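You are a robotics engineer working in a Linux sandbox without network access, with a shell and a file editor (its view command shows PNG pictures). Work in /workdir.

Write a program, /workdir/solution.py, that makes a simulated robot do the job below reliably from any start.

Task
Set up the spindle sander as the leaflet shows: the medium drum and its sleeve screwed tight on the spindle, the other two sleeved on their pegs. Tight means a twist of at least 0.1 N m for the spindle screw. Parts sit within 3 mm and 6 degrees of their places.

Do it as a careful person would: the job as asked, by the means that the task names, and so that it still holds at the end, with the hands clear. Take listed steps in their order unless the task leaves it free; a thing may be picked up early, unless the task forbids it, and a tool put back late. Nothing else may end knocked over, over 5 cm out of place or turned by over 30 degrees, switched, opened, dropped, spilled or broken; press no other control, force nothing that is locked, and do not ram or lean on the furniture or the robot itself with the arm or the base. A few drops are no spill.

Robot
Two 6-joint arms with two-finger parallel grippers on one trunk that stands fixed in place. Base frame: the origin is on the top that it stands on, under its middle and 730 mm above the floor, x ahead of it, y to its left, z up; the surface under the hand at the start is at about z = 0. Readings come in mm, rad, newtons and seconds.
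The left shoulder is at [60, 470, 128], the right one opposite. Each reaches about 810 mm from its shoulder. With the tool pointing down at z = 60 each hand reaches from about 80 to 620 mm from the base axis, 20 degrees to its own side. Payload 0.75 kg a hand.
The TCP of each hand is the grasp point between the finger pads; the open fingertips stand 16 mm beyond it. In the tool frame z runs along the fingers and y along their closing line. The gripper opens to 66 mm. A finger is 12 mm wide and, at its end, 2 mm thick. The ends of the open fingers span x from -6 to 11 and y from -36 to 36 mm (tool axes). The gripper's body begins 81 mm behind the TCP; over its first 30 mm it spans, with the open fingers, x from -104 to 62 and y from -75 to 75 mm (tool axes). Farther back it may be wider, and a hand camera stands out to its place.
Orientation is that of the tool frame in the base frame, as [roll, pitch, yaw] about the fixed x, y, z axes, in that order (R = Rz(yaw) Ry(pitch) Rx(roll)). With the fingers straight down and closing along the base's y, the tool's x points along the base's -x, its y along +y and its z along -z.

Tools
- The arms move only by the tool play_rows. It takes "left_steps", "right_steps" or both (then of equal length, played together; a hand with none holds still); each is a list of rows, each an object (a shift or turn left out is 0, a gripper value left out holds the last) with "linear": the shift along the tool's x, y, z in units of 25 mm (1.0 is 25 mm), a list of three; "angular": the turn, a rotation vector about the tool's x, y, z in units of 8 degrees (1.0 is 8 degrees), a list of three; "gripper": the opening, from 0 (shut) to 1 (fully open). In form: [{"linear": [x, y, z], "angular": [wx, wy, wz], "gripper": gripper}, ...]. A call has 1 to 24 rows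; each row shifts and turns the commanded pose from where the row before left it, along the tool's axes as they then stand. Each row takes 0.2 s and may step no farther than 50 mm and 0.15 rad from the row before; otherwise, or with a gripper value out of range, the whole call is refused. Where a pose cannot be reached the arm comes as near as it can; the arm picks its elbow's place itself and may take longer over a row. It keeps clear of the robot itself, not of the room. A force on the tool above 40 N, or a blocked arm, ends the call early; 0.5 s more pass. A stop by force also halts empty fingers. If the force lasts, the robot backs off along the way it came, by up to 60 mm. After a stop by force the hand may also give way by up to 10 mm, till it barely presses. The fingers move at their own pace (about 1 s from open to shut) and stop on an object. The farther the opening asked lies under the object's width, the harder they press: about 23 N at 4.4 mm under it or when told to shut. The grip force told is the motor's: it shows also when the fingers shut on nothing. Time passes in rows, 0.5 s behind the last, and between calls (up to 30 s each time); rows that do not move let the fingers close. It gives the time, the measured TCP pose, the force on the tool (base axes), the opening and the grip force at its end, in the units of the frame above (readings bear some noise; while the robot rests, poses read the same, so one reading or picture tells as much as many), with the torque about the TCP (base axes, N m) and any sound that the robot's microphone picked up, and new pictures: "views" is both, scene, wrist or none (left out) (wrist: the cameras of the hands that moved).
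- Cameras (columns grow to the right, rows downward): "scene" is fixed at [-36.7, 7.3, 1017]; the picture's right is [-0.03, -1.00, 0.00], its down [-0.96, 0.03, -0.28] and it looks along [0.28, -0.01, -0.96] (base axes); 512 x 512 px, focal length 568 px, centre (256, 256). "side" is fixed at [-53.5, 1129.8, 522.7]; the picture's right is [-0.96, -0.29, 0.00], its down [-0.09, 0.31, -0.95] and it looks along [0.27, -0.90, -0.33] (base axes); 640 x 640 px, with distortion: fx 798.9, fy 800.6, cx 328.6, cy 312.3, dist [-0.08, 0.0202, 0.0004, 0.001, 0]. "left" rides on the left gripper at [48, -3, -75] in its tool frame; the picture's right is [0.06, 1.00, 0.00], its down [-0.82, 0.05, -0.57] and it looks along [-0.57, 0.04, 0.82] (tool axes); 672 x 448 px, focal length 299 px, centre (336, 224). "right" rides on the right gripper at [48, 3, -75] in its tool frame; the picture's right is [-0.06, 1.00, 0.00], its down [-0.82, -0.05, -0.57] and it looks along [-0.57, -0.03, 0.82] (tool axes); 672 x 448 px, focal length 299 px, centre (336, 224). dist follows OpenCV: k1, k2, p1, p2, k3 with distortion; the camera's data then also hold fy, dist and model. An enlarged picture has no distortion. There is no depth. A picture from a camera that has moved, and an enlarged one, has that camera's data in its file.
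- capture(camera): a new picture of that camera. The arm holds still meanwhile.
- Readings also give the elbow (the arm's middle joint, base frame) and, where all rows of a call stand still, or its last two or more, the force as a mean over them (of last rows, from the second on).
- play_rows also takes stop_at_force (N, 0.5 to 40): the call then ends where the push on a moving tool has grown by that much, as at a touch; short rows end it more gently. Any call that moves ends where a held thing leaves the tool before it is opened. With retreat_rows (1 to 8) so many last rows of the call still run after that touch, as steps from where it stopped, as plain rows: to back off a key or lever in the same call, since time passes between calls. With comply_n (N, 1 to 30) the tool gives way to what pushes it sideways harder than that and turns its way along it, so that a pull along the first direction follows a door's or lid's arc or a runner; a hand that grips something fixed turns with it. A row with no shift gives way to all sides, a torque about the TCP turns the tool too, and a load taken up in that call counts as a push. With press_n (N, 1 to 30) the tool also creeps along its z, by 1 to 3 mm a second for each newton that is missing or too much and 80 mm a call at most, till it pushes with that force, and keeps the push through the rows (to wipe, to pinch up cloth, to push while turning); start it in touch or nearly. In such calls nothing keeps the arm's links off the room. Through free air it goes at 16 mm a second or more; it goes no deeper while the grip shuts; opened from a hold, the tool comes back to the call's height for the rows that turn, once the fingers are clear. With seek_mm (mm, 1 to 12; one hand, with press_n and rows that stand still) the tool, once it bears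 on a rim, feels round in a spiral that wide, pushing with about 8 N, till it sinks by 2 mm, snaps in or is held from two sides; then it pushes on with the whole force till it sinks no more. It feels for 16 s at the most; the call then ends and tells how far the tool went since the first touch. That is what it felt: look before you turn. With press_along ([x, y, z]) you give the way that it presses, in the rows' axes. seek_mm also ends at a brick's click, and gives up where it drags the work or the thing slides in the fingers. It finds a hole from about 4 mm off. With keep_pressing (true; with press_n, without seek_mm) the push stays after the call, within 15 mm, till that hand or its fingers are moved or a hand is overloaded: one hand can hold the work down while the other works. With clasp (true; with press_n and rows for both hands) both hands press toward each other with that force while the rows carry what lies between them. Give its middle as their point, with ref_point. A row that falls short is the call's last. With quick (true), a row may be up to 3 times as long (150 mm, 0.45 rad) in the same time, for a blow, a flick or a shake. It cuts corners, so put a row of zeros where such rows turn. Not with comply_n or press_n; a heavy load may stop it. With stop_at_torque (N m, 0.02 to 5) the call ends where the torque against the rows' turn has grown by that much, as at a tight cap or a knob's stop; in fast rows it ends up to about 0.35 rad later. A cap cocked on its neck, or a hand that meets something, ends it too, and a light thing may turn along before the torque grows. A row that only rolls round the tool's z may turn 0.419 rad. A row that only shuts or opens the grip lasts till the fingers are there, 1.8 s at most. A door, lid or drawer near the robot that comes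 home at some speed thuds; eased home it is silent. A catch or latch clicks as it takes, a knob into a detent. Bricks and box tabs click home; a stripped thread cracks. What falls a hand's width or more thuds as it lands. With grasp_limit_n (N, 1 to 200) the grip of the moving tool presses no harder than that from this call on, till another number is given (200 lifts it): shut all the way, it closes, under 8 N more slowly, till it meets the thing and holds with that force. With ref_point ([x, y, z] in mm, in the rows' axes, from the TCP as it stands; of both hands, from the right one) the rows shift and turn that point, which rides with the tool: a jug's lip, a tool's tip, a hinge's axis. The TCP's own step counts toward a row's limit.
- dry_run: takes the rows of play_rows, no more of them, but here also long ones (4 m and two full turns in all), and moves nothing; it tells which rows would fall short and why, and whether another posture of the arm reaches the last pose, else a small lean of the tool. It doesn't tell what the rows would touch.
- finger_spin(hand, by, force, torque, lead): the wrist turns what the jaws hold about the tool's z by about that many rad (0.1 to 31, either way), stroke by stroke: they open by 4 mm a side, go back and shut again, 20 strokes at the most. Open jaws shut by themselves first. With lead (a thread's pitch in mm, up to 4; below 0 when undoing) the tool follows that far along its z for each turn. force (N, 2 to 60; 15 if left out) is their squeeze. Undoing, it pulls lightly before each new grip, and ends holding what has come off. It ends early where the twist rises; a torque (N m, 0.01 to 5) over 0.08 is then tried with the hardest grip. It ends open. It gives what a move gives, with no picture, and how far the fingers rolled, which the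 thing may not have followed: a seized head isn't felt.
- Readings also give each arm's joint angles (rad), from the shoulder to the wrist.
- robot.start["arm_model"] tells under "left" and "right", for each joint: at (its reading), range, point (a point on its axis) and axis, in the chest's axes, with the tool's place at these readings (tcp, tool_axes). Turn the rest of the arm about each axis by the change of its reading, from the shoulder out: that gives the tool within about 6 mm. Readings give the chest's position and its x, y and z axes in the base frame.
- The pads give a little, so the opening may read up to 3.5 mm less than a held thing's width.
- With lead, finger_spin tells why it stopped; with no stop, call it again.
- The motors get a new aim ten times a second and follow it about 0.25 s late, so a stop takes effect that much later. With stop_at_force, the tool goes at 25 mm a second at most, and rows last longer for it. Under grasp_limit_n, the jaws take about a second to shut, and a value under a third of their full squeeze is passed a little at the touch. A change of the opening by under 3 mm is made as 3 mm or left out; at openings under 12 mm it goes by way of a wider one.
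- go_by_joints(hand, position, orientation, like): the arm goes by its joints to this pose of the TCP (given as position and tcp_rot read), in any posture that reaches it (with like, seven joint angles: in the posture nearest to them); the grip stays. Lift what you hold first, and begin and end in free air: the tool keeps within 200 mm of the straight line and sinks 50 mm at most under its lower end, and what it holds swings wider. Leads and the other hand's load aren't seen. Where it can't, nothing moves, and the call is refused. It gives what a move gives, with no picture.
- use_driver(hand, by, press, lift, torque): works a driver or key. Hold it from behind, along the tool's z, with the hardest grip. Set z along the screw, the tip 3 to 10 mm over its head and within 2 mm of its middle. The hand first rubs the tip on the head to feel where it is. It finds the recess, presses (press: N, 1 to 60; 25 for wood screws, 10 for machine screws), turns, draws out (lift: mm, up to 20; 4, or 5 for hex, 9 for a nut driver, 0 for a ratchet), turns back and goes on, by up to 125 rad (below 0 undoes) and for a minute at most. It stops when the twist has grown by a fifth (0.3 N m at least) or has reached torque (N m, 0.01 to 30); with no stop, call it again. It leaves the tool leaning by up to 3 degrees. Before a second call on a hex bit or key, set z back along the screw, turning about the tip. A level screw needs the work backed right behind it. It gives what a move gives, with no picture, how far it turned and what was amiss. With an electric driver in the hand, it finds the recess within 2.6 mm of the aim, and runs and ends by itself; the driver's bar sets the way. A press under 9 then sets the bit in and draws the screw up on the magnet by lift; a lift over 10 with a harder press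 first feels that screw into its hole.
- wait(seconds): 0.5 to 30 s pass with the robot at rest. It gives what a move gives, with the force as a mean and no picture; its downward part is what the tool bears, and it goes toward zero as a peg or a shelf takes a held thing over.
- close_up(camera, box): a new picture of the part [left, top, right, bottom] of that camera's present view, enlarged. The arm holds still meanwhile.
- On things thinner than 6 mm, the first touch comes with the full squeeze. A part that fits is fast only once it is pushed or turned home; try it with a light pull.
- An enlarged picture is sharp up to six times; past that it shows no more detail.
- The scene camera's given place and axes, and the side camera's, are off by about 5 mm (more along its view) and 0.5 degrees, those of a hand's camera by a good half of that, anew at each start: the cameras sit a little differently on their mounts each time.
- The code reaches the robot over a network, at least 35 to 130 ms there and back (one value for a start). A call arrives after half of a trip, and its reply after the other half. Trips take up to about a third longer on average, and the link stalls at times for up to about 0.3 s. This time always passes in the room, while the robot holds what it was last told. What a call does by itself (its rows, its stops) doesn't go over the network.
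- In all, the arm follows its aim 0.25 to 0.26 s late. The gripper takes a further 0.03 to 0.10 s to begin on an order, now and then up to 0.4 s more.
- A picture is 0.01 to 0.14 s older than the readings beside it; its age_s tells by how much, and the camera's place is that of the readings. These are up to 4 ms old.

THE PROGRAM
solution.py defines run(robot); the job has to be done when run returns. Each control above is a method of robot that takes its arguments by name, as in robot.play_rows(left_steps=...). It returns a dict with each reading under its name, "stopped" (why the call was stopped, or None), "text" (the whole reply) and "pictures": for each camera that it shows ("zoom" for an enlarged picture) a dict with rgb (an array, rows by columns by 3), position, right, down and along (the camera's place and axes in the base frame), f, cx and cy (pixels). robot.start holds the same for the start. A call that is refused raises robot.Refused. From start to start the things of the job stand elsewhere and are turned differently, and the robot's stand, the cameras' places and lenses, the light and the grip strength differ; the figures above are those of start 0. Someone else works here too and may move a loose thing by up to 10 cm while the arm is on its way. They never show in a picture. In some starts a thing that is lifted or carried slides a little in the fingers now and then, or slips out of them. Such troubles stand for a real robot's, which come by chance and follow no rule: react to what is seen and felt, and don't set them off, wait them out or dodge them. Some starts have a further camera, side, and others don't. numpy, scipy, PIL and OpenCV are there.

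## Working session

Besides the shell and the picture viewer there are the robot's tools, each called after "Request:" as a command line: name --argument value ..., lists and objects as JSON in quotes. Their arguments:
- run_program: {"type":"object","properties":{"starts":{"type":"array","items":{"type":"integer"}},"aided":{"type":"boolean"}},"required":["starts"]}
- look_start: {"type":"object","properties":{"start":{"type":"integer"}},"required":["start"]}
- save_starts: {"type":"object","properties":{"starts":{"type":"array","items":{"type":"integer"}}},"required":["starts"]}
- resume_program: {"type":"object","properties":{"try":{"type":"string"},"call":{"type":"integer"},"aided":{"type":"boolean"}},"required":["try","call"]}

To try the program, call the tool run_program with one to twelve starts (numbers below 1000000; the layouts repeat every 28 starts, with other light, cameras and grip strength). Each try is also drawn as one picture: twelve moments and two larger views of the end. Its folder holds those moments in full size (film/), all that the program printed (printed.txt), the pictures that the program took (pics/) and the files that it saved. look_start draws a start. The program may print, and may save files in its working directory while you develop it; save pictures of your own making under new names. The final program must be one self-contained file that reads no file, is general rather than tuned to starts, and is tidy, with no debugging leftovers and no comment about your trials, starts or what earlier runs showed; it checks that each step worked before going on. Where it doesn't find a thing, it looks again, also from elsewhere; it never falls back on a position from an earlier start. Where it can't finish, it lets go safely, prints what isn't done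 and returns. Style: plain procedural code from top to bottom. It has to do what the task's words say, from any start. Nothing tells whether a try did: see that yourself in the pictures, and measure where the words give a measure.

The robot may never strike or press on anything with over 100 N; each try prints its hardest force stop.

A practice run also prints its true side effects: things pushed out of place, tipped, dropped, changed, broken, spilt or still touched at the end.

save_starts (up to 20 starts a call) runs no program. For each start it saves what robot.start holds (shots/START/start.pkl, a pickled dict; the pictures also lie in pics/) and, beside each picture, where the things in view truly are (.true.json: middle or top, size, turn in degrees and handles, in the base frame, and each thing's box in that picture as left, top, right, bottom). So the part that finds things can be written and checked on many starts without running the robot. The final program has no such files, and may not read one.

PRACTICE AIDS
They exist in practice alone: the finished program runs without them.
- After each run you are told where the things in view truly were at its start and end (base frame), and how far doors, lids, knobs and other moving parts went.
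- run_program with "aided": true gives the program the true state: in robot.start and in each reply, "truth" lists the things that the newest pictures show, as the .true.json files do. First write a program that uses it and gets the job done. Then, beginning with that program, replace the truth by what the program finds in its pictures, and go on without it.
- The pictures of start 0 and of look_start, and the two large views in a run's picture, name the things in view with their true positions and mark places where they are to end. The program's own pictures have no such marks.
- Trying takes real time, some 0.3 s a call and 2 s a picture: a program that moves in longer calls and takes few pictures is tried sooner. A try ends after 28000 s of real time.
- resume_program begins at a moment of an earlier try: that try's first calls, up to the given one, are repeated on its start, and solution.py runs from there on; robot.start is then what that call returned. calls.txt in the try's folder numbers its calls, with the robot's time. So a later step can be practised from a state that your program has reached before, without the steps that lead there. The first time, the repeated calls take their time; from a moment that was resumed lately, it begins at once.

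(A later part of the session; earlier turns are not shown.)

```bash
cd /workdir && ls runs | tail -4
```

```text
035_start56
035_start58
035_start62
035_start66
```

```bash
cd /workdir; cat lg; ls runs | tail -8; wc -l src/*.py; ls runs/035_start62 | head -30
```

```text
#!/bin/bash
# lg [rundir] : last run's log from the first part on
d=${1:-$(ls -d /workdir/runs/* | tail -1)}; sed -n '/=====/,$p' $d/log.txt | sed 's/  */ /g; s/\[ /[/g; s/ \]/]/g'
031_start0
032_start0
033_start0
034_start0
035_start56
035_start58
035_start62
035_start66
   99 src/a_const.py
   95 src/b_geom.py
  331 src/c_edges.py
  113 src/d_arm.py
  137 src/e_room.py
  219 src/f_look.py
  235 src/g_survey.py
  181 src/h_plan.py
  203 src/i_work.py
  176 src/j_driver.py
  125 src/k_job.py
 1914 total
bench12.pkl
bench444.pkl
bench473.pkl
bench501.pkl
bench564.pkl
bench593.pkl
bench623.pkl
bench841.pkl
bench877.pkl
bench912.pkl
bench917.pkl
calls.txt
clamp_disc.pkl
d001.pkl
d001_sander.jpg
d002.pkl
d002_sander.jpg
d003.pkl
d003_sander.jpg
d004.pkl
d004_sander.jpg
d005.pkl
d005_sander.jpg
d006.pkl
d006_sander.jpg
d007.pkl
d007_sander.jpg
d008.pkl
d008_sander.jpg
d009.pkl
```

```bash
cd /workdir; cat src/a_const.py src/b_geom.py src/d_arm.py
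```

```text
"""Sets up the spindle sander as its leaflet shows.

The scene camera maps the bench. Each arm is then calibrated against the sander, and every part is
picked and fitted by matching its known outline in the hand's camera. Lengths are in mm and angles in
rad. A pose is a 4 x 4 matrix in the base frame. A part's origin is the middle of its lower end, with z
along its axis. The sander's origin is where the spindle meets the table's top, with x toward the pegs.
"""
from types import SimpleNamespace as Record

import cv2
import numpy as np
from scipy.optimize import least_squares
from scipy.spatial.transform import Rotation

UP = np.array([0.0, 0.0, 1.0])
DEG = np.pi / 180

# The arms.
HANDS = ('left', 'right')
SIDE = {'left': 1, 'right': -1}
SHOULDER = {'left': np.array([60.0, 470.0, 128.0]), 'right': np.array([60.0, -470.0, 128.0])}
UPPER_ARM, FOREARM, HAND_LENGTH, ELBOW_BEND = 305.94, 300.0, 199.7, 0.1974
JOINT_LOW = np.array([-1.6, -1.2, 0.42, -2.6, 0.3, -2.95])
JOINT_HIGH = np.array([2.2, 1.15, 2.8, 2.6, 2.12, 2.95])
JOINT_SWEEP = np.array([500, 500, 400, 250, 250, 250])
RUN_UP = np.array([0.017, -0.03, -0.03, -0.024, 0.02, 0.02])
FULL_OPENING, PAD_GIVE = 66.0, 0.4
FINGER_TIP = np.array([3.0, 0.0, 16.2])
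PARKED = np.array([170.0, 0.0, 200.0])
OFFSET_DOUBT = np.array([0.015, 0.02, 0.03, 0.04, 0.04, 0.04])
MOUNT_DOUBT = np.array([0.004, 0.006, 0.004])
SANDER_DOUBT = np.array([10, 10, 10, 0.04, 0.04, 0.03])

# The hand's shape. A finger's sections: way back from its end, its span in x and its faces beyond the opening.
FINGER_SECTIONS = ((0, -2, 8, 0, 2), (12, -6, 10, 1, 8), (25, -11, 13, 2, 14), (40, -16, 16, 4, 21),
                   (58, -20, 20, 4, 29), (78, -24, 24, 4, 36))
HAND_BLOCKS = (((-24, -75, -111), (24, 75, -81), (3, 7, 2)), ((32, -20, -100), (66, 20, -66), (3, 3, 2)),
               ((-110, -25, -135), (-45, 25, -96), (4, 3, 2)), ((-40, -40, -175), (40, 40, -125), (3, 3, 2)))
LINK_RADIUS, POLE_RADIUS, POLE_TOP, FOOT_RADIUS, FOOT_TOP = 50.0, 45.0, 900.0, 110.0, 40.0
FINGER_END_POINTS, SURFACES = 16, 4
AWKWARD, REST_NEAR = 9.0, np.array([280.0, 0.0, 0.0])
HEADINGS = np.arange(0, 360, 15) * DEG

# The sander.
TABLE_HALF = (85.0, 80.0)
HOLE_RADIUS, HOLE_FLOOR = 31.0, -8.0
SPINDLE_RADIUS, SPINDLE_TOP, DRUM_TOP = 6.35, 70.5, 67.0
PLATE_TOP, PLATE_END, PLATE_HALF, SANDER_FOOT = -55.0, 180.0, 69.5, -69.5
LARGE_PEG, SMALL_PEG, PEG_TOP = (138.5, 32.5), (138.5, -45.2), -6.0
LARGE_PAD, SMALL_PAD, SANDER_WEIGHT = 30.4, 17.3, (20.0, 0.0, -50.0)

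# The bench and the board that the things stand on.
BENCH_MIDDLE, WORK_HALF, TILE = np.array([350.0, 0.0, 0.0]), (310, 540), 300
BOARD_HALF, BOARD_TOP, SANDER_LEVEL = (160.0, 400.0), 12.0, 82.0
STANDS, STAND_RADIUS = {'washer': (35, 190, 8), 'throat ring': (29, 275, 10), 'screw': (-35, 185, 14)}, 12
TOOL_BLOCK, BLOCK_HALF, BLOCK_TOP, DRIVER_HALF = (100, -340, 0), (35, 52.5), 70, (27, 25)
LEAFLET_FOOT, LEAFLET_LEAN, LEAFLET_HALF, LEAFLET_HEIGHT = 202, 27 * DEG, 210, 297

# Brightness, redness and yellowness of each material against the bench: the usual values and their spread.
COLOURS = {'black': ((-1.0, -0.19, -0.3), (0.6, 0.1, 0.12)), 'steel': ((0.1, -0.17, -0.27), (0.8, 0.09, 0.1)),
           'red': ((-0.9, 0.68, -0.05), (1.0, 0.2, 0.2)), 'yellow': ((0.0, 0.03, 1.1), (0.7, 0.15, 0.35)),
           'brass': ((0.1, 0.0, 0.52), (0.8, 0.16, 0.2)), 'brown': ((-0.7, 0.13, 0.28), (0.7, 0.09, 0.11)),
           'blue': ((-0.8, -0.55, -0.8), (1.0, 0.18, 0.25))}

# The parts, in the leaflet's order. r, bore and h: radii and height. rim and mouth: their chamfers. The tool's
# point pad grips the axis at the height grip. On the sander a part enters at the level entry and rests at
# seat, while the fingers stay above the level stop.
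TALL = dict(pad=(3, 0, 8), grip=57.5, stop=PLATE_TOP, squeeze=8)
DRUM = dict(TALL, bore=6.9, h=70.0, rim=2.0, mouth=1.0, colour='black')
SLEEVE = dict(TALL, h=69.0, rim=0.3, mouth=0.4)
FLAT = dict(pad=FINGER_TIP, rim=0.85, mouth=0.95, squeeze=200)
PARTS = {
    'washer': Record(**FLAT, r=21.5, bore=6.85, h=5.0, colour='steel', grip=-0.5,
                     seat=(0, 0, HOLE_FLOOR), entry=SPINDLE_TOP, stop=-5.0),
    'medium drum': Record(**DRUM, r=19.05, seat=(0, 0, HOLE_FLOOR + 5), entry=SPINDLE_TOP),
    'medium sleeve': Record(**SLEEVE, r=21.5, bore=19.6, colour='red', seat=(0, 0, HOLE_FLOOR + 5), entry=DRUM_TOP),
    'throat ring': Record(**FLAT, r=30.0, bore=23.0, h=8.0, colour='yellow', grip=2.5,
                          seat=(0, 0, HOLE_FLOOR), entry=DRUM_TOP, stop=0.0),
    'clamp disc': Record(**FLAT, r=17.0, bore=3.45, h=9.0, colour='brass', grip=2.5,
                         seat=(0, 0, DRUM_TOP), entry=SPINDLE_TOP, stop=DRUM_TOP),
    'screw': Record(pad=(4, 0, 13), r=5.5, bore=0.0, h=24.0, rim=0.7, mouth=0.0, colour='steel', grip=21.4, squeeze=200,
                    seat=(0, 0, DRUM_TOP + 9 - 20), entry=DRUM_TOP + 9, stop=DRUM_TOP + 15),
    'large drum': Record(**DRUM, r=25.4, seat=(*LARGE_PEG, PLATE_TOP), entry=PEG_TOP),
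    'small drum': Record(**DRUM, r=12.7, seat=(*SMALL_PEG, PLATE_TOP), entry=PEG_TOP),
    'large sleeve': Record(**SLEEVE, r=27.85, bore=25.95, colour='brown', seat=(*LARGE_PEG, PLATE_TOP),
                           entry=PLATE_TOP + 70),
    'small sleeve': Record(**SLEEVE, r=15.15, bore=13.25, colour='blue', seat=(*SMALL_PEG, PLATE_TOP),
                           entry=PLATE_TOP + 70),
}

# The electric screwdriver. Its origin is the bit's tip, and its black patches face along x. It runs when pressed.
DRIVER = Record(pad=(3, 0, 3), grip=178.0, r=21.0, h=220.0, squeeze=200)
THINGS = {**PARTS, 'driver': DRIVER}
HANDLE_LOW, HANDLE_ROUND, PATCH_HALF, PATCH_LOW, PATCH_TOP = 113.3, 6.3, 13.0, 127.7, 192.3
NOSE_RADIUS, NOSE_LOW, SHAFT_RADIUS, BIT_RADIUS, BIT_TOP, POINT_TOP = 14.0, 94.7, 3.3, 3.0, 24.0, 5.0
SOCKET_RADIUS, SOCKET_DEPTH, DRIVER_LEAN, DRIVER_PRESS = 4.9, 64.0, -76 * DEG, 10
METALS = ('steel', 'brass')
SHANK_RADIUS, SHANK_LENGTH, HEAD_FACE, HEAD_RECESS, DISC_RECESS = 2.9, 20.0, 4.42, 2.88, 4.25
SCREW_TILT, SCREW_LOOSE, SEATED = 81.5 * DEG, 6.0, 3.0


# ---------------------------------------------------------------- poses and kinematics

def turn(vector):
    return cv2.Rodrigues(np.asarray(vector, float))[0]


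def turn_vector(matrix):
    return Rotation.from_matrix(matrix).as_rotvec()


def frame(axes=np.eye(3), origin=(0, 0, 0)):
    pose = np.eye(4)
    pose[:3, :3], pose[:3, 3] = axes, origin
    return pose


def invert(pose):
    return frame(pose[:3, :3].T, -pose[:3, :3].T @ pose[:3, 3])


def nudge(step):
    """The pose of a small shift and turn, given as six numbers."""
    return frame(turn(step[3:6]), step[:3])


def shifted(pose, shift):
    return frame(pose[:3, :3], pose[:3, 3] + shift)


def carry(pose, points):
    return np.asarray(points, float) @ pose[:3, :3].T + pose[:3, 3]


def unit(vector):
    return vector / (np.linalg.norm(vector, axis=-1, keepdims=True) + 1e-12)


def angle_between(a, b):
    return np.arccos(np.clip(unit(a) @ unit(b), -1, 1))


def swing(a, b):
    """The shortest turn that takes direction a to direction b."""
    return turn(unit(np.cross(a, b) + [1e-9, 0, 0]) * angle_between(a, b))


def about_z(angle):
    c, s = np.cos(angle), np.sin(angle)
    return np.array([[c, -s, 0], [s, c, 0], [0, 0, 1]])


def about_y(angle):
    c, s = np.cos(angle), np.sin(angle)
    return np.array([[c, 0, s], [0, 1, 0], [-s, 0, c]])


def pointing_down(heading, lean=0.0):
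    """Tool axes with the camera looking toward the heading and the fingers leaning the same way."""
    return about_z(heading) @ about_y(np.pi - lean)


def elbow_of(hand, q):
    return SHOULDER[hand] + about_z(-SIDE[hand] * q[0]) @ about_y(q[1] + ELBOW_BEND) @ (UPPER_ARM * UP)


def tool_of(hand, q):
    s = -SIDE[hand]
    forearm = about_z(s * q[0]) @ about_y(q[1] + q[2])
    axes = forearm @ about_z(s * q[3]) @ about_y(q[4]) @ about_z(s * q[5])
    return frame(axes, elbow_of(hand, q) + FOREARM * forearm[:, 2] + HAND_LENGTH * axes[:, 2])


def joints_of(hand, tool):
    """Joint angles for a tool pose, elbow up; the arm is stretched toward a pose that is too far."""
    s = -SIDE[hand]
    wrist = tool[:3, 3] - HAND_LENGTH * tool[:3, 2] - SHOULDER[hand]
    span = np.clip(np.linalg.norm(wrist), 50, UPPER_ARM + FOREARM - 1e-6)
    heading = np.arctan2(wrist[1], wrist[0])
    upper = np.arctan2(np.hypot(wrist[0], wrist[1]), wrist[2]) - np.arccos(
        (UPPER_ARM ** 2 + span ** 2 - FOREARM ** 2) / (2 * UPPER_ARM * span))
    bend = np.arccos((span ** 2 - UPPER_ARM ** 2 - FOREARM ** 2) / (2 * UPPER_ARM * FOREARM))
    m = (about_z(heading) @ about_y(upper + bend)).T @ tool[:3, :3]
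    return np.array([s * heading, upper - ELBOW_BEND, bend + ELBOW_BEND, s * np.arctan2(m[1, 2], m[0, 2]),
                     np.arccos(np.clip(m[2, 2], -1, 1)), s * np.arctan2(m[2, 1], -m[2, 0])])


def joint_room(q):
    """How far the joint nearest to its limit is from it."""
    return min((q - JOINT_LOW).min(), (JOINT_HIGH - q).min())


def heading_from(hand, point):
    return np.arctan2(point[1] - SHOULDER[hand][1], point[0] - SHOULDER[hand][0])


# ---------------------------------------------------------------- moving an arm

def new_arm(robot, hand):
    """An arm's state. q and aim are joint angles as read and as commanded; offsets make q the true ones."""
    arm = Record(robot=robot, hand=hand, camera=as_picture(robot.start['pictures'][hand]), mount=nominal_mount(hand),
                 offsets=np.zeros(6), trim=np.zeros(6), held=None, grasp=None)
    take_readings(arm, robot.start)
    arm.aim = arm.q.copy()
    return arm


def take_readings(arm, reply):
    DBG.t, DBG.reply = reply['t'], reply  #DBG
    arm.q = np.delete(reply[arm.hand + '_joint angles'], 2)
    arm.width = reply[arm.hand + '_grip_width']
    arm.force = np.array(reply[arm.hand + '_wrist_force'])
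    arm.stopped = reply.get('stopped')
    arm.heard = reply.get('text', '').partition('heard:')[2]


def tool_now(arm):
    return tool_of(arm.hand, arm.q + arm.offsets)


def tool_aimed(arm):
    """Where the tool would be if it had followed its last order."""
    return tool_of(arm.hand, arm.aim - arm.trim + arm.offsets)


def rows_between(a, b):
    """Rows that take the commanded pose from a to b within the limits of a row."""
    step = invert(a) @ b
    spin = turn_vector(step[:3, :3])
    count = int(max(np.linalg.norm(step[:3, 3]) / 49, np.linalg.norm(spin) / 0.148)) + 1
    return [{'linear': (turn(spin * i / count).T @ step[:3, 3] / count / 25).tolist(),
             'angular': (spin / count / DEG / 8).tolist()} for i in range(count)]


def follow(arm, path, opening=None, **options):
    """Moves through a list of true joint vectors. Returns whether the move ran to its end."""
    rows = []
    for q in path:
        aim = q - arm.offsets + arm.trim
        rows += rows_between(tool_of(arm.hand, arm.aim), tool_of(arm.hand, aim))
        arm.aim = aim
    if opening is not None:
        rows[0]['gripper'] = float(np.clip(opening / FULL_OPENING, 0, 1))
    for first in range(0, len(rows), 24):
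        take_readings(arm, arm.robot.play_rows(**{arm.hand + '_steps': rows[first:first + 24]}, **options))
        if arm.stopped:
            log('STOP', DBG.t, arm.hand, arm.stopped)  #DBG
            arm.aim = arm.q.copy()
            return False
    return True


def eased(length, step):
    """Fractions of a way in steps of at most the given size, slower at both ends."""
    ramp = np.linspace(0, 1, int(1.35 * length / step) + 2)[1:]
    return ramp - 0.35 * np.sin(2 * np.pi * ramp) / (2 * np.pi)


def straight_path(hand, start, goal, step):
    spin, shift = turn_vector(start[:3, :3].T @ goal[:3, :3]), goal[:3, 3] - start[:3, 3]
    return [joints_of(hand, frame(start[:3, :3] @ turn(f * spin), start[:3, 3] + f * shift))
            for f in eased(max(np.linalg.norm(shift), 200 * np.linalg.norm(spin)), step)]


def joint_path(corners, step):
    """Eased steps through the corners of a way in joint space."""
    corners = np.array(corners)
    marks = np.r_[0, np.cumsum(np.linalg.norm(np.diff(corners, axis=0) * JOINT_SWEEP, axis=1) + 1e-6)]
    return np.transpose([np.interp(eased(marks[-1], step) * marks[-1], marks, joint) for joint in corners.T])


def go_straight(arm, goal, step=20, **options):
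    return follow(arm, straight_path(arm.hand, tool_aimed(arm), goal, step), **options)


def come_down(arm, goal, gain=0.7):
    """Reaches a pose in free air and learns how far the joints lag there.

    Each joint arrives from beyond the play of its friction, and in the direction that it needs to go on
    downward. That makes the lag repeatable.
    """
    q, above = joints_of(arm.hand, goal), shifted(goal, 20 * UP)
    back = joints_of(arm.hand, above) - q
    back = np.where(np.abs(back) > 0.008, np.sign(back), np.sign(RUN_UP)) * np.clip(np.abs(back), np.abs(RUN_UP), 0.12)
    start = tool_aimed(arm)
    if np.linalg.norm(start[:3, 3] - goal[:3, 3]) > 36:
        path = straight_path(arm.hand, start, above, 18)
    else:
        path = [(arm.aim - arm.trim + arm.offsets + q + back) / 2]
    if not follow(arm, path + [q + share * back for share in (1, 1, 0.85, 0.55, 0.25, 0.07, 0)]):
        return False
    arm.trim = np.clip(arm.trim + gain * (arm.aim - arm.trim - arm.q), -0.06, 0.06)
    return True


def set_opening(arm, opening, **options):
    rows = [{'gripper': float(np.clip(opening / FULL_OPENING, 0, 1))}, {}]
    take_readings(arm, arm.robot.play_rows(**{arm.hand + '_steps': rows}, **options))


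def settle(arm):
    """Orders the arm by its joints to where it stands in free air, so that its commanded pose is known again."""
    arm.aim = arm.q.copy()
    tool = tool_of(arm.hand, arm.aim)
    take_readings(arm, arm.robot.go_by_joints(hand=arm.hand, position=tool[:3, 3].tolist(),
                                              orientation=Rotation.from_matrix(tool[:3, :3]).as_euler('xyz').tolist(),
                                              like=np.insert(arm.aim, 2, 0).tolist()))
```

```bash
cd /workdir; cat src/e_room.py src/c_edges.py
```

```text
# ---------------------------------------------------------------- keeping clear

def box(pose, low, high):
    low, high = np.array(low, float), np.array(high, float)
    return pose @ frame(origin=(low + high) / 2), (high - low) / 2, False


def slab(pose, half, low, high):
    return box(pose, (*np.negative(half), low), (*half, high))


def cylinder(pose, radius, low, high):
    return pose @ frame(origin=(0, 0, (low + high) / 2)), np.array([radius, radius, (high - low) / 2]), True


def seat_pose(sander, name, level=None):
    x, y, z = PARTS[name].seat
    return sander @ frame(origin=(x, y, z if level is None else level))


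def sander_gap(board, sander):
    """How far the sander's foot is above the board where that bears it. It may hang tilted over the edge."""
    x, y, _ = carry(invert(board) @ sander, SANDER_WEIGHT)
    support = carry(board, [*np.clip([x, y], np.negative(BOARD_HALF), BOARD_HALF), 0])
    return SANDER_FOOT - carry(invert(sander), support)[2]


def stand_on(board):
    """The driver's pose in its block, with a patch facing the board's right end."""
    return board @ frame(about_z(-90 * DEG), np.add(TOOL_BLOCK, (BLOCK_TOP - SOCKET_DEPTH) * UP))


def middle_of(name, pose):
    return carry(pose, PARTS[name].h / 2 * UP)


def sander_solids(cell):
    """The sander with the parts that are on it."""
    sander = cell.sander
    return [slab(sander, TABLE_HALF, SANDER_FOOT, 0),
            box(sander, (0, -PLATE_HALF, SANDER_FOOT), (PLATE_END, PLATE_HALF, PLATE_TOP)),
            cylinder(sander, SPINDLE_RADIUS, 0, SPINDLE_TOP),
            *(cylinder(sander @ frame(origin=(*peg, 0)), SPINDLE_RADIUS, PLATE_TOP, PEG_TOP)
              for peg in (LARGE_PEG, SMALL_PEG)),
            *(cylinder(seat_pose(sander, name), PARTS[name].r, 0, PARTS[name].h) for name in cell.fitted)]


def fixed_solids(cell):
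    """What else stands on the bench. A leaflet that was not seen is taken to stand all along the board."""
    driver = DRIVER.h * all(arm.held != 'driver' for arm in cell.arms)
    leaflet, half = cell.leaflet, LEAFLET_HALF
    if leaflet is None:
        leaflet, half = cell.board @ frame(origin=(LEAFLET_FOOT, 0, -BOARD_TOP)), BOARD_HALF[1]
    return [slab(cell.stand, BLOCK_HALF[::-1], SOCKET_DEPTH - BLOCK_TOP, SOCKET_DEPTH),
            slab(cell.stand, DRIVER_HALF[::-1], 0, driver + 2),
            box(leaflet @ frame(about_y(LEAFLET_LEAN)), (0, -half, 0), (60, half, LEAFLET_HEIGHT)),
            cylinder(np.eye(4), POLE_RADIUS, 0, POLE_TOP),
            *(cylinder(frame(origin=SHOULDER[hand] * [1, 1, 0]), FOOT_RADIUS, 0, FOOT_TOP) for hand in HANDS)]


def solids_of(cell, arm=None, but=None):
    """Everything that an arm has to keep clear of, as boxes and cylinders, apart from the named part."""
    found = [slab(np.eye(4), (1500, 1500), -50, 0), slab(cell.board, BOARD_HALF, -BOARD_TOP, 0),
             *sander_solids(cell), *fixed_solids(cell)]
    found += [cylinder(cell.board @ frame(origin=(x, y, 0)), STAND_RADIUS, 0, top) for x, y, top in STANDS.values()]
    found += [cylinder(pose, PARTS[name].r + 3, 0, PARTS[name].h) for name, pose in cell.parts.items() if name != but]
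    found += [cylinder(tool_now(other), 120, -350, 20) for other in cell.arms if arm and other is not arm]
    return Record(back=np.array([invert(pose) for pose, _, _ in found]), half=np.array([s[1] for s in found]),
                  round=np.array([s[2] for s in found]))


def distances(solids, points):
    """The distance of each point from each solid, below zero inside it."""
    local = np.abs(np.asarray(points) @ solids.back[:, :3, :3].transpose(0, 2, 1) + solids.back[:, None, :3, 3])
    local[solids.round, :, 0] = np.linalg.norm(local[solids.round, :, :2], axis=2)
    local[solids.round, :, 1] = 0
    beyond = local - solids.half[:, None]
    return np.linalg.norm(np.maximum(beyond, 0), axis=2) + np.minimum(beyond.max(2), 0)


def hand_shape(opening, held=None, grasp=None):
    """Points of the hand and of what it holds, in tool axes, each with the room that it needs."""
    points = [(x, side * (opening / 2 + y), FINGER_TIP[2] - back, min(back / 6, 6))
              for back, low, high, inner, outer in FINGER_SECTIONS
              for side in (-1, 1) for x in (low, high) for y in (inner, outer)]
    for low, high, counts in HAND_BLOCKS:
        grid = np.meshgrid(*[np.linspace(*span) for span in zip(low, high, counts)], [8])
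        points += list(np.stack(grid, -1).reshape(-1, 4))
    if held:
        part = THINGS[held]
        rims = np.vstack([circle_edges([0, 0, z], part.r, 10)[:, :3] for z in (0, part.h / 2, part.h)])
        points += list(np.c_[carry(grasp, rims), np.zeros(len(rims))])
    return np.array(points)


def room_to(solids, hand, q, shape):
    """The room left between each solid and each point of an arm that stands at these true joint angles."""
    tool = tool_of(hand, q)
    links = np.linspace(carry(tool, [0, 0, -HAND_LENGTH]), elbow_of(hand, q), 6)
    return distances(solids, np.vstack([carry(tool, shape[:, :3]), links])) - np.r_[shape[:, 3], [LINK_RADIUS] * 6]


def clearance(solids, hand, q, shape):
    return room_to(solids, hand, q, shape).min()


def raised(q, angle):
    """Joint angles with the arm swung up about its shoulder and the hand's slant kept as far as it can be."""
    return np.clip(q + [0, -angle, 0, 0, angle * np.cos(q[3]), 0], np.minimum(q, JOINT_LOW), np.maximum(q, JOINT_HIGH))


def travel(cell, arm, goal, opening=None):
    """Takes the tool through free air to a pose, by the lowest way that keeps well clear."""
    solids = solids_of(cell, arm, arm.held)
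    shape = hand_shape(max(arm.width, opening or 0), arm.held, arm.grasp)
    first, last = arm.aim - arm.trim + arm.offsets, joints_of(arm.hand, goal)
    ends = [clearance(solids, arm.hand, q, shape) for q in (first, last)]
    best, way = -np.inf, None
    for a, b in sorted(np.ndindex(5, 5), key=sum):
        path = joint_path([first, raised(first, 0.11 * a), raised(last, 0.11 * b), last], 25 if arm.held else 38)
        spare = min(clearance(solids, arm.hand, q, shape) - min(
            25, *(end - 2 + 0.1 * np.linalg.norm((q - at) * JOINT_SWEEP) for end, at in zip(ends, (first, last))))
            for q in path)
        if spare > best:
            best, way = spare, path
        if spare >= 0:
            break
    log('travel', arm.hand, a, b, round(best, 1), np.round(ends))  #DBG
    return follow(arm, way, opening)


def park(cell, arm):
    goal = frame(pointing_down(0), SHOULDER[arm.hand] + PARKED)
    if np.linalg.norm(tool_now(arm)[:3, 3] - goal[:3, 3]) > 30:
        travel(cell, arm, goal, None if arm.held else FULL_OPENING)


# ---------------------------------------------------------------- outlines: rows of point and tangent

def line_edges(a, b, count):
    a, b = np.array(a, float), np.array(b, float)
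    steps = (np.arange(count)[:, None] + 0.5) / count
    return np.c_[a + steps * (b - a), np.tile(unit(b - a), (count, 1))]


def circle_edges(centre, radius, count):
    angles = (np.arange(count) + 0.5) * 2 * np.pi / count
    c, s = np.cos(angles), np.sin(angles)
    return np.c_[centre + radius * np.c_[c, s, 0 * c], -s, c, 0 * c]


def flank_edges(centre, radius, low, high, eye, count):
    """The two straight sides of an upright cylinder as they show from the eye."""
    dx, dy = eye[0] - centre[0], eye[1] - centre[1]
    if np.hypot(dx, dy) < radius + 1:
        return np.zeros((0, 6))
    angles = np.arctan2(dy, dx) + np.array([-1, 1]) * np.arccos(radius / np.hypot(dx, dy))
    feet = np.array(centre[:2]) + radius * np.c_[np.cos(angles), np.sin(angles)]
    return np.vstack([line_edges([*foot, low], [*foot, high], count) for foot in feet])


def behind_cylinder(points, eye, radius, low, high):
    """Which points an upright cylinder about the z axis hides from the eye."""
    ray = eye - points
    rise = np.where(np.abs(ray[:, 2]) < 1e-6, 1e-6, ray[:, 2])
    ends = np.sort(np.c_[low - points[:, 2], high - points[:, 2]] / rise[:, None], axis=1)
    first, last = np.maximum(ends[:, 0], 0), np.minimum(ends[:, 1], 1)
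    nearest = -(points[:, :2] * ray[:, :2]).sum(1) / ((ray[:, :2] ** 2).sum(1) + 1e-9)
    closest = points[:, :2] + np.clip(nearest, first, last)[:, None] * ray[:, :2]
    return (first < last) & (np.linalg.norm(closest, axis=1) < radius)


def rim_edges(profile, eye, count):
    """Where the circles of a turned profile, given as (radius, z) corners, are outline from the eye."""
    profile = np.array(profile, float)
    faces = np.diff(profile, axis=0)
    found = []
    for (radius, z), before, after in zip(profile[1:-1], faces[:-1], faces[1:]):
        edges = circle_edges([0, 0, z], radius, count)
        ray = eye - edges[:, :3]
        outward = (ray[:, :2] * edges[:, :2]).sum(1) / radius
        facing = [face[1] * outward - face[0] * ray[:, 2] for face in (before, after)]
        found.append(edges[facing[0] * facing[1] < 0])
    return np.vstack(found)


def screw_edges(eye, shank=True):
    part = PARTS['screw']
    head = np.vstack([rim_edges([(0, SHANK_LENGTH), (part.r, SHANK_LENGTH), (part.r, part.h - 1.3),
                                 (HEAD_FACE, part.h), (0, part.h)], eye, 28),
                      flank_edges((0, 0), part.r, SHANK_LENGTH, part.h - 1.3, eye, 2)])
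    if eye[2] > part.h + 0.25 * np.hypot(*eye[:2]):
        face = circle_edges([0, 0, part.h], HEAD_FACE, 22)
        head = np.vstack([head, face[face[:, :2] @ eye[:2] > 0], circle_edges([0, 0, part.h], HEAD_RECESS, 16)])
    if not shank:
        return head
    shank = np.vstack([rim_edges([(0, 0), (SHANK_RADIUS - part.rim, 0), (SHANK_RADIUS, part.rim),
                                  (SHANK_RADIUS, SHANK_LENGTH)], eye, 24),
                       flank_edges((0, 0), SHANK_RADIUS, 1, SHANK_LENGTH - 0.5, eye, 16)])
    return np.vstack([shank[~behind_cylinder(shank[:, :3], eye, part.r + 0.2, SHANK_LENGTH, part.h)],
                      head[~behind_cylinder(head[:, :3], eye, SHANK_RADIUS + 0.2, 0, SHANK_LENGTH)]])


def part_edges(name, eye):
    """A part's outline and the mouth of its bore as they show from the eye, in the part's frame."""
    if name == 'screw':
        return screw_edges(eye)
    p = PARTS[name]
    edges = [rim_edges([(0, 0), (p.r - p.rim, 0), (p.r, p.rim), (p.r, p.h - p.rim), (p.r - p.rim, p.h), (0, p.h)],
                       eye, 56),
             flank_edges((0, 0), p.r, p.rim, p.h - p.rim, eye, max(1, int(p.h / 4)))]
    if not -5 < eye[2] < p.h + 5:
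        near, far = (p.h - p.mouth, p.mouth) if eye[2] > 0 else (p.mouth, p.h - p.mouth)
        far = DISC_RECESS if name == 'clamp disc' else far
        bore = circle_edges([0, 0, far], p.bore, int(20 + p.bore))
        through = bore[:, :2] + (eye[:2] - bore[:, :2]) * (near - far) / (eye[2] - far)
        edges += [circle_edges([0, 0, near], p.bore, int(12 + p.bore)),
                  bore[np.linalg.norm(through, axis=1) < p.bore - 0.5]]
    if p.colour in METALS:
        level = p.h if eye[2] > 0 else 0
        face = circle_edges([0, 0, level], p.r - p.rim, 56)
        edges += [face[face[:, :2] @ eye[:2] > p.r ** 2], circle_edges([0, 0, level], p.bore + p.mouth, 16)]
    return np.vstack(edges)


def behind_handle(points, eye):
    """Which points the driver's handle hides from an eye that faces its patch."""
    flat = DRIVER.r - HANDLE_ROUND
    return np.any([behind_cylinder(points - [flat, y, 0], eye - [flat, y, 0], HANDLE_ROUND + 0.3, HANDLE_LOW + 5, DRIVER.h)
                   for y in np.linspace(-flat, flat, 7)], axis=0)


def driver_edges(eye, lowest=0):
    """The driver's outline above a level, as it shows from an eye that faces its patch."""
    flat, low = DRIVER.r - HANDLE_ROUND, HANDLE_LOW + HANDLE_ROUND
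    sides = np.vstack([flank_edges((flat, y), HANDLE_ROUND, low, DRIVER.h - HANDLE_ROUND, eye, 20)
                       for y in (-flat, flat)])
    ray = unit((eye - [flat, 0, low]) * [1, 0, 1])
    foot = np.array([flat, 0, low]) + HANDLE_ROUND * np.array([ray[2], 0, -ray[0]])
    patch = [(DRIVER.r + 0.3, side * PATCH_HALF, z)
             for side, z in ((-1, PATCH_LOW), (1, PATCH_LOW), (1, PATCH_TOP), (-1, PATCH_TOP))]
    nose = circle_edges([0, 0, NOSE_LOW], NOSE_RADIUS, 40)
    shaft = np.vstack([flank_edges((0, 0), SHAFT_RADIUS, BIT_TOP, NOSE_LOW, eye, 24),
                       flank_edges((0, 0), BIT_RADIUS, POINT_TOP + 2, BIT_TOP, eye, 6)])
    shaft = shaft[(shaft[:, 2] > lowest) & ~behind_cylinder(shaft[:, :3], eye, NOSE_RADIUS + 0.5, NOSE_LOW, low)]
    below = np.vstack([nose[nose[:, 0] > 0], shaft])
    return np.vstack([sides[np.abs(sides[:, 1]) > flat], line_edges(foot - [0, flat, 0], foot + [0, flat, 0], 14),
                      *(line_edges(a, b, 14) for a, b in zip(patch, np.roll(patch, 1, 0))),
                      below[~behind_handle(below[:, :3], eye)]])


def sander_edges(eye, fitted=()):
    """The sander's sharp edges that show from the eye while the named parts are on it."""
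    a, b = TABLE_HALF
    edges = []
    for s in (-1, 1):
        z = HOLE_FLOOR if s * eye[0] > a else 0
        edges.append(line_edges([s * a, -b, z], [s * a, b, z], 24))
        z = HOLE_FLOOR if s * eye[1] > b else 0
        edges.append(line_edges([-a, s * b, z], [a, s * b, z], 24))
    hole = circle_edges([0, 0, 0], HOLE_RADIUS, 44)
    edges.append(hole[((eye[:2] - hole[:, :2]) * hole[:, :2]).sum(1) > -HOLE_RADIUS * 35])
    if 'medium drum' not in fitted:
        edges.append(circle_edges([0, 0, SPINDLE_TOP - 0.5], 3.15, 14))
    low = [circle_edges([*LARGE_PEG, PLATE_TOP], LARGE_PAD, 36), circle_edges([*SMALL_PEG, PLATE_TOP], SMALL_PAD, 26)]
    if eye[0] < PLATE_END:
        low.append(line_edges([PLATE_END, -62, PLATE_TOP - 1], [PLATE_END, 62, PLATE_TOP - 1], 14))
    for s in (-1, 1):
        if s * eye[1] < PLATE_HALF:
            low.append(line_edges([90, s * PLATE_HALF, PLATE_TOP - 1], [172, s * PLATE_HALF, PLATE_TOP - 1], 9))
    low = np.vstack(low)
    through = low[:, :2] + (eye[:2] - low[:, :2]) * (HOLE_FLOOR / 2 - low[:, 2:3]) / (eye[2] - low[:, 2:3])
    edges = np.vstack(edges + [low[(np.abs(through) > np.add(TABLE_HALF, 4)).any(1)]])
    posts = [((0, 0), SPINDLE_RADIUS, HOLE_FLOOR, SPINDLE_TOP - 3), (LARGE_PEG, SPINDLE_RADIUS, PLATE_TOP, PEG_TOP),
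             (SMALL_PEG, SPINDLE_RADIUS, PLATE_TOP, PEG_TOP)]
    posts += [(p.seat[:2], p.r, p.seat[2], p.seat[2] + p.h) for p in map(PARTS.get, fitted) if p.h > 30]
    for (x, y), radius, bottom, top in posts:
        edges = edges[~behind_cylinder(edges[:, :3] - [x, y, 0], eye - [x, y, 0], radius + 1, bottom, top)]
    return edges


def rectangle_edges(centre, half, spacing):
    corners = np.add(centre, np.array([[-1, -1, 0], [1, -1, 0], [1, 1, 0], [-1, 1, 0]]) * [*half, 0])
    return np.vstack([line_edges(a, b, int(np.linalg.norm(b - a) / spacing)) for a, b in zip(corners, np.roll(corners, 1, 0))])


def board_edges(eye):
    return np.vstack([rectangle_edges([0, 0, 0], BOARD_HALF, 14),
                      rectangle_edges(TOOL_BLOCK + BLOCK_TOP * UP, BLOCK_HALF, 14)])


def leaflet_edges(eye):
    """The lower part of the leaflet's border, about the middle of its foot."""
    left, right, upward = [0, LEAFLET_HALF, 0], [0, -LEAFLET_HALF, 0], about_y(LEAFLET_LEAN) @ (120 * UP)
    return np.vstack([line_edges(left, right, 40), line_edges(left, left + upward, 20), line_edges(right, right + upward, 20)])


def finger_corners(opening, side):
    """The line that bounds a finger in its hand's camera: outer edge, tip and inner edge, in tool axes."""
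    y = opening / 2 + np.array([15.9, 1.1, 0, 0, 3.5])
    return np.c_[[13.6, 8, 8, -2, -14.4], side * y, [-13.6, 16.4, 16.4, 16.2, -18.8]]


def finger_edges(opening):
    corners = [finger_corners(opening, side) for side in (-1, 1)]
    return np.vstack([line_edges(c[i], c[i + 1], count) for c in corners for i, count in ((0, 14), (2, 8), (3, 14))])


# ---------------------------------------------------------------- matching outlines to pictures

def project(pic, points):
    """Pixels of points given in the camera's frame."""
    return points[..., :2] / np.maximum(points[..., 2:], 1e-3) * pic.f + pic.centre


def project_edges(pic, pose, edges):
    """Pixels and unit tangents of a thing's edges, for its pose in the camera's frame."""
    pixels = project(pic, carry(pose, edges[:, :3]))
    return pixels, unit(project(pic, carry(pose, edges[:, :3] + 0.1 * edges[:, 3:])) - pixels)


def in_sight(pic, points, held=True):
    """Which points, in the camera's frame, lie in the picture and behind neither fingers nor held part."""
    pixels = np.round(np.clip(project(pic, points), -1e4, 1e4)).astype(int)
    rows, columns = pic.free.shape
    seen = (points[:, 2] > 20) & (pixels >= 0).all(1) & (pixels < [columns, rows]).all(1)
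    seen[seen] = pic.free[pixels[seen, 1], pixels[seen, 0]]
    if held and pic.held is not None:
        part, back = THINGS[pic.held[0]], invert(pic.held[1])
        points, eye = carry(back, points), back[:3, 3]
        seen &= ~behind_cylinder(points, eye, SHAFT_RADIUS + 0.5 if part is DRIVER else part.r + 1.5, -1, part.h + 1)
        if part is DRIVER:
            seen &= ~behind_handle(points, eye)
    return seen


def visible_edges(pic, pose, outline, held=True):
    edges = outline(invert(pose)[:3, 3])
    return edges[in_sight(pic, carry(pose, edges[:, :3]), held)]


def sample(image, pixels):
    return cv2.remap(image, pixels.astype(np.float32), None, cv2.INTER_LINEAR, borderMode=cv2.BORDER_REPLICATE)


def search_across(pic, pixels, tangents, reach):
    """For each pixel the normal, the way along it to the clearest colour step, and that step's size."""
    normals = tangents[:, ::-1] * [1, -1]
    offsets = np.arange(-reach - 1.5, reach + 1.6, 0.5)
    grid = pixels[:, None] + offsets[None, :, None] * normals[:, None]
    profile = sum(sample(pic.image, grid + k * tangents[:, None]) for k in (-1.2, 0, 1.2)) / 3
    step = np.linalg.norm(profile[:, 4:] - profile[:, :-4], axis=2)
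    before, here, after = step[:, :-2], step[:, 1:-1], step[:, 2:]
    offsets = offsets[3:-3]
    peaks = here * (here >= before) * (here >= after)
    best = np.argmax(np.sqrt(peaks) * np.exp(-0.5 * (offsets / reach) ** 2), axis=1)
    a, b, c, size = (values[np.arange(len(best)), best] for values in (before, here, after, peaks))
    return normals, offsets[best] + 0.25 * np.clip((a - c) / np.minimum(a - 2 * b + c, -1e-6), -1, 1), size


def fit_outline(pic, pose, outline, doubt, reaches=(6, 4, 3, 2), held=True):
    """Refines a pose in the camera's frame. doubt gives the leeway of its six numbers, in its own axes.

    Returns the pose, the share of the visible outline that lies on an edge, and how many points do.
    """
    start, share, count = pose, 0.0, 0
    stiffness = np.diag(1 / np.square(doubt))
    for reach in reaches:
        edges = visible_edges(pic, pose, outline, held)
        if len(edges) < 12:
            return pose, 0.0, 0
        pixels, tangents = project_edges(pic, pose, edges)
        normals, offsets, size = search_across(pic, pixels, tangents, reach)
        goal = (pixels * normals).sum(1) + offsets
        trust = np.clip((size - 3) / 12, 0, 1)
        for width in (reach / 2, reach / 3, reach / 4, reach / 4):
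            points = carry(pose, edges[:, :3])
            miss = (project(pic, points) * normals).sum(1) - goal
            depth = points[:, 2:]
            slope = np.c_[normals, -(points[:, :2] * normals).sum(1) / depth[:, 0]] * pic.f / depth @ pose[:3, :3]
            jacobian = np.c_[slope, np.cross(edges[:, :3], slope)]
            weight = trust / (1 + (miss / width) ** 2) ** 2
            strayed = invert(start) @ pose
            pull = stiffness @ np.r_[strayed[:3, 3], turn_vector(strayed[:3, :3])]
            pose = pose @ nudge(-np.linalg.solve(jacobian.T @ (weight[:, None] * jacobian) + stiffness,
                                                 jacobian.T @ (weight * miss) + pull))
        count = int(((np.abs(miss) < 1.0) & (size > 5)).sum())
        share = count / len(edges)
    return pose, share, count


def edge_maps(pic):
    """For eight directions, how clearly the picture shows an edge that runs that way."""
    if pic.maps is None:
        image = cv2.GaussianBlur(pic.image, (0, 0), 1.2)
        across, down = cv2.Sobel(image, -1, 1, 0) / 8, cv2.Sobel(image, -1, 0, 1) / 8
        xx, xy, yy = (across * across).sum(2), (across * down).sum(2), (down * down).sum(2)
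        slopes = [np.sqrt(np.maximum(s * s * xx - 2 * s * c * xy + c * c * yy, 0))
                  for c, s in zip(np.cos(np.arange(8) * np.pi / 8), np.sin(np.arange(8) * np.pi / 8))]
        maps = np.array([np.clip(slopes[i] - slopes[(i + 4) % 8] - 0.5, 0, None) for i in range(8)], np.float32)
        pic.maps = np.pad(maps / (maps + 3) * pic.free, ((0, 0), (1, 1), (1, 1)))
    return pic.maps


def edge_support(pic, pixels, tangents, shifts):
    """The mean edge clarity under the pixels for each of the shifts."""
    maps = edge_maps(pic)
    way = np.round(np.arctan2(tangents[:, 1], tangents[:, 0]) / np.pi * 8).astype(int) % 8
    at = np.round(pixels).astype(int)[None] + shifts[:, None] + 1
    columns, rows = np.clip(at[..., 0], 0, maps.shape[2] - 1), np.clip(at[..., 1], 0, maps.shape[1] - 1)
    return maps[way[None], rows, columns].mean(1)


def slide_outline(pic, poses, outline, reach, held=True):
    """Slides each candidate pose over the picture by up to reach pixels; returns the best match."""
    steps = np.arange(-(reach // 2) * 2, reach + 1, 2).astype(int)
    shifts = np.stack(np.meshgrid(steps, steps), -1).reshape(-1, 2)
    best, found = -1.0, poses[0]
    for pose in poses:
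        edges = visible_edges(pic, pose, outline, held)
        if len(edges) < 12:
            continue
        support = edge_support(pic, *project_edges(pic, pose, edges), shifts)
        support *= 1 - 0.1 * (shifts ** 2).sum(1) / reach ** 2
        if support.max() > best:
            middle = carry(pose, edges[:, :3].mean(0))
            moved = middle + np.append(shifts[support.argmax()] * middle[2] / pic.f, 0)
            best, found = support.max(), shifted(pose, moved - middle)
    return found


def variants(pose, centre, scales=(1,), turns=((0, 0, 0),)):
    """A pose moved along the line of sight to its centre and turned about that centre, in its own axes."""
    middle = carry(pose, centre)
    return [shifted(pose @ frame(turn(v), centre - turn(v) @ centre), (scale - 1) * middle)
            for scale in scales for v in turns]


def as_picture(raw):
    """A picture ready for matching, with its camera's pose as told."""
    u, _, v = np.linalg.svd(np.array([raw['right'], raw['down'], raw['along']], float).T)
    rgb = np.ascontiguousarray(raw['rgb'])
    free = np.zeros(rgb.shape[:2], bool)
    free[3:-3, 3:-3] = True
    gain = np.clip(110 / max(np.percentile(rgb, 70), 1), 1, 2.5)
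    return Record(rgb=rgb, image=cv2.GaussianBlur(rgb.astype(np.float32), (0, 0), 0.7) * np.float32(gain),
                  f=raw['f'], centre=np.array([raw['cx'], raw['cy']]) - 0.5, view=frame(u @ v, raw['position']),
                  free=free, held=None, maps=None)


def mask_fingers(pic, mount, opening):
    mask = np.zeros(pic.free.shape, np.uint8)
    for side in (-1, 1):
        c = project(pic, carry(invert(mount), finger_corners(opening, side)))
        below = c[4] + 8 * (c[4] - c[3])
        polygon = np.vstack([c, below, [side * 6000, below[1]], [side * 6000, c[0, 1]]])
        cv2.fillPoly(mask, [polygon.round().astype(np.int32)], 1)
    margin = 2 * int(2 + pic.f / 200) + 1
    pic.free &= cv2.dilate(mask, np.ones((margin, margin), np.uint8)) == 0


def nominal_mount(hand):
    s = SIDE[hand]
    u, _, v = np.linalg.svd(np.array([[0.0597 * s, 0.9982, 0], [-0.8167, 0.0488 * s, -0.575],
                                      [-0.574, 0.0343 * s, 0.818]]).T)
    return frame(u @ v, [47.5, -3.0 * s, -75.3])
```

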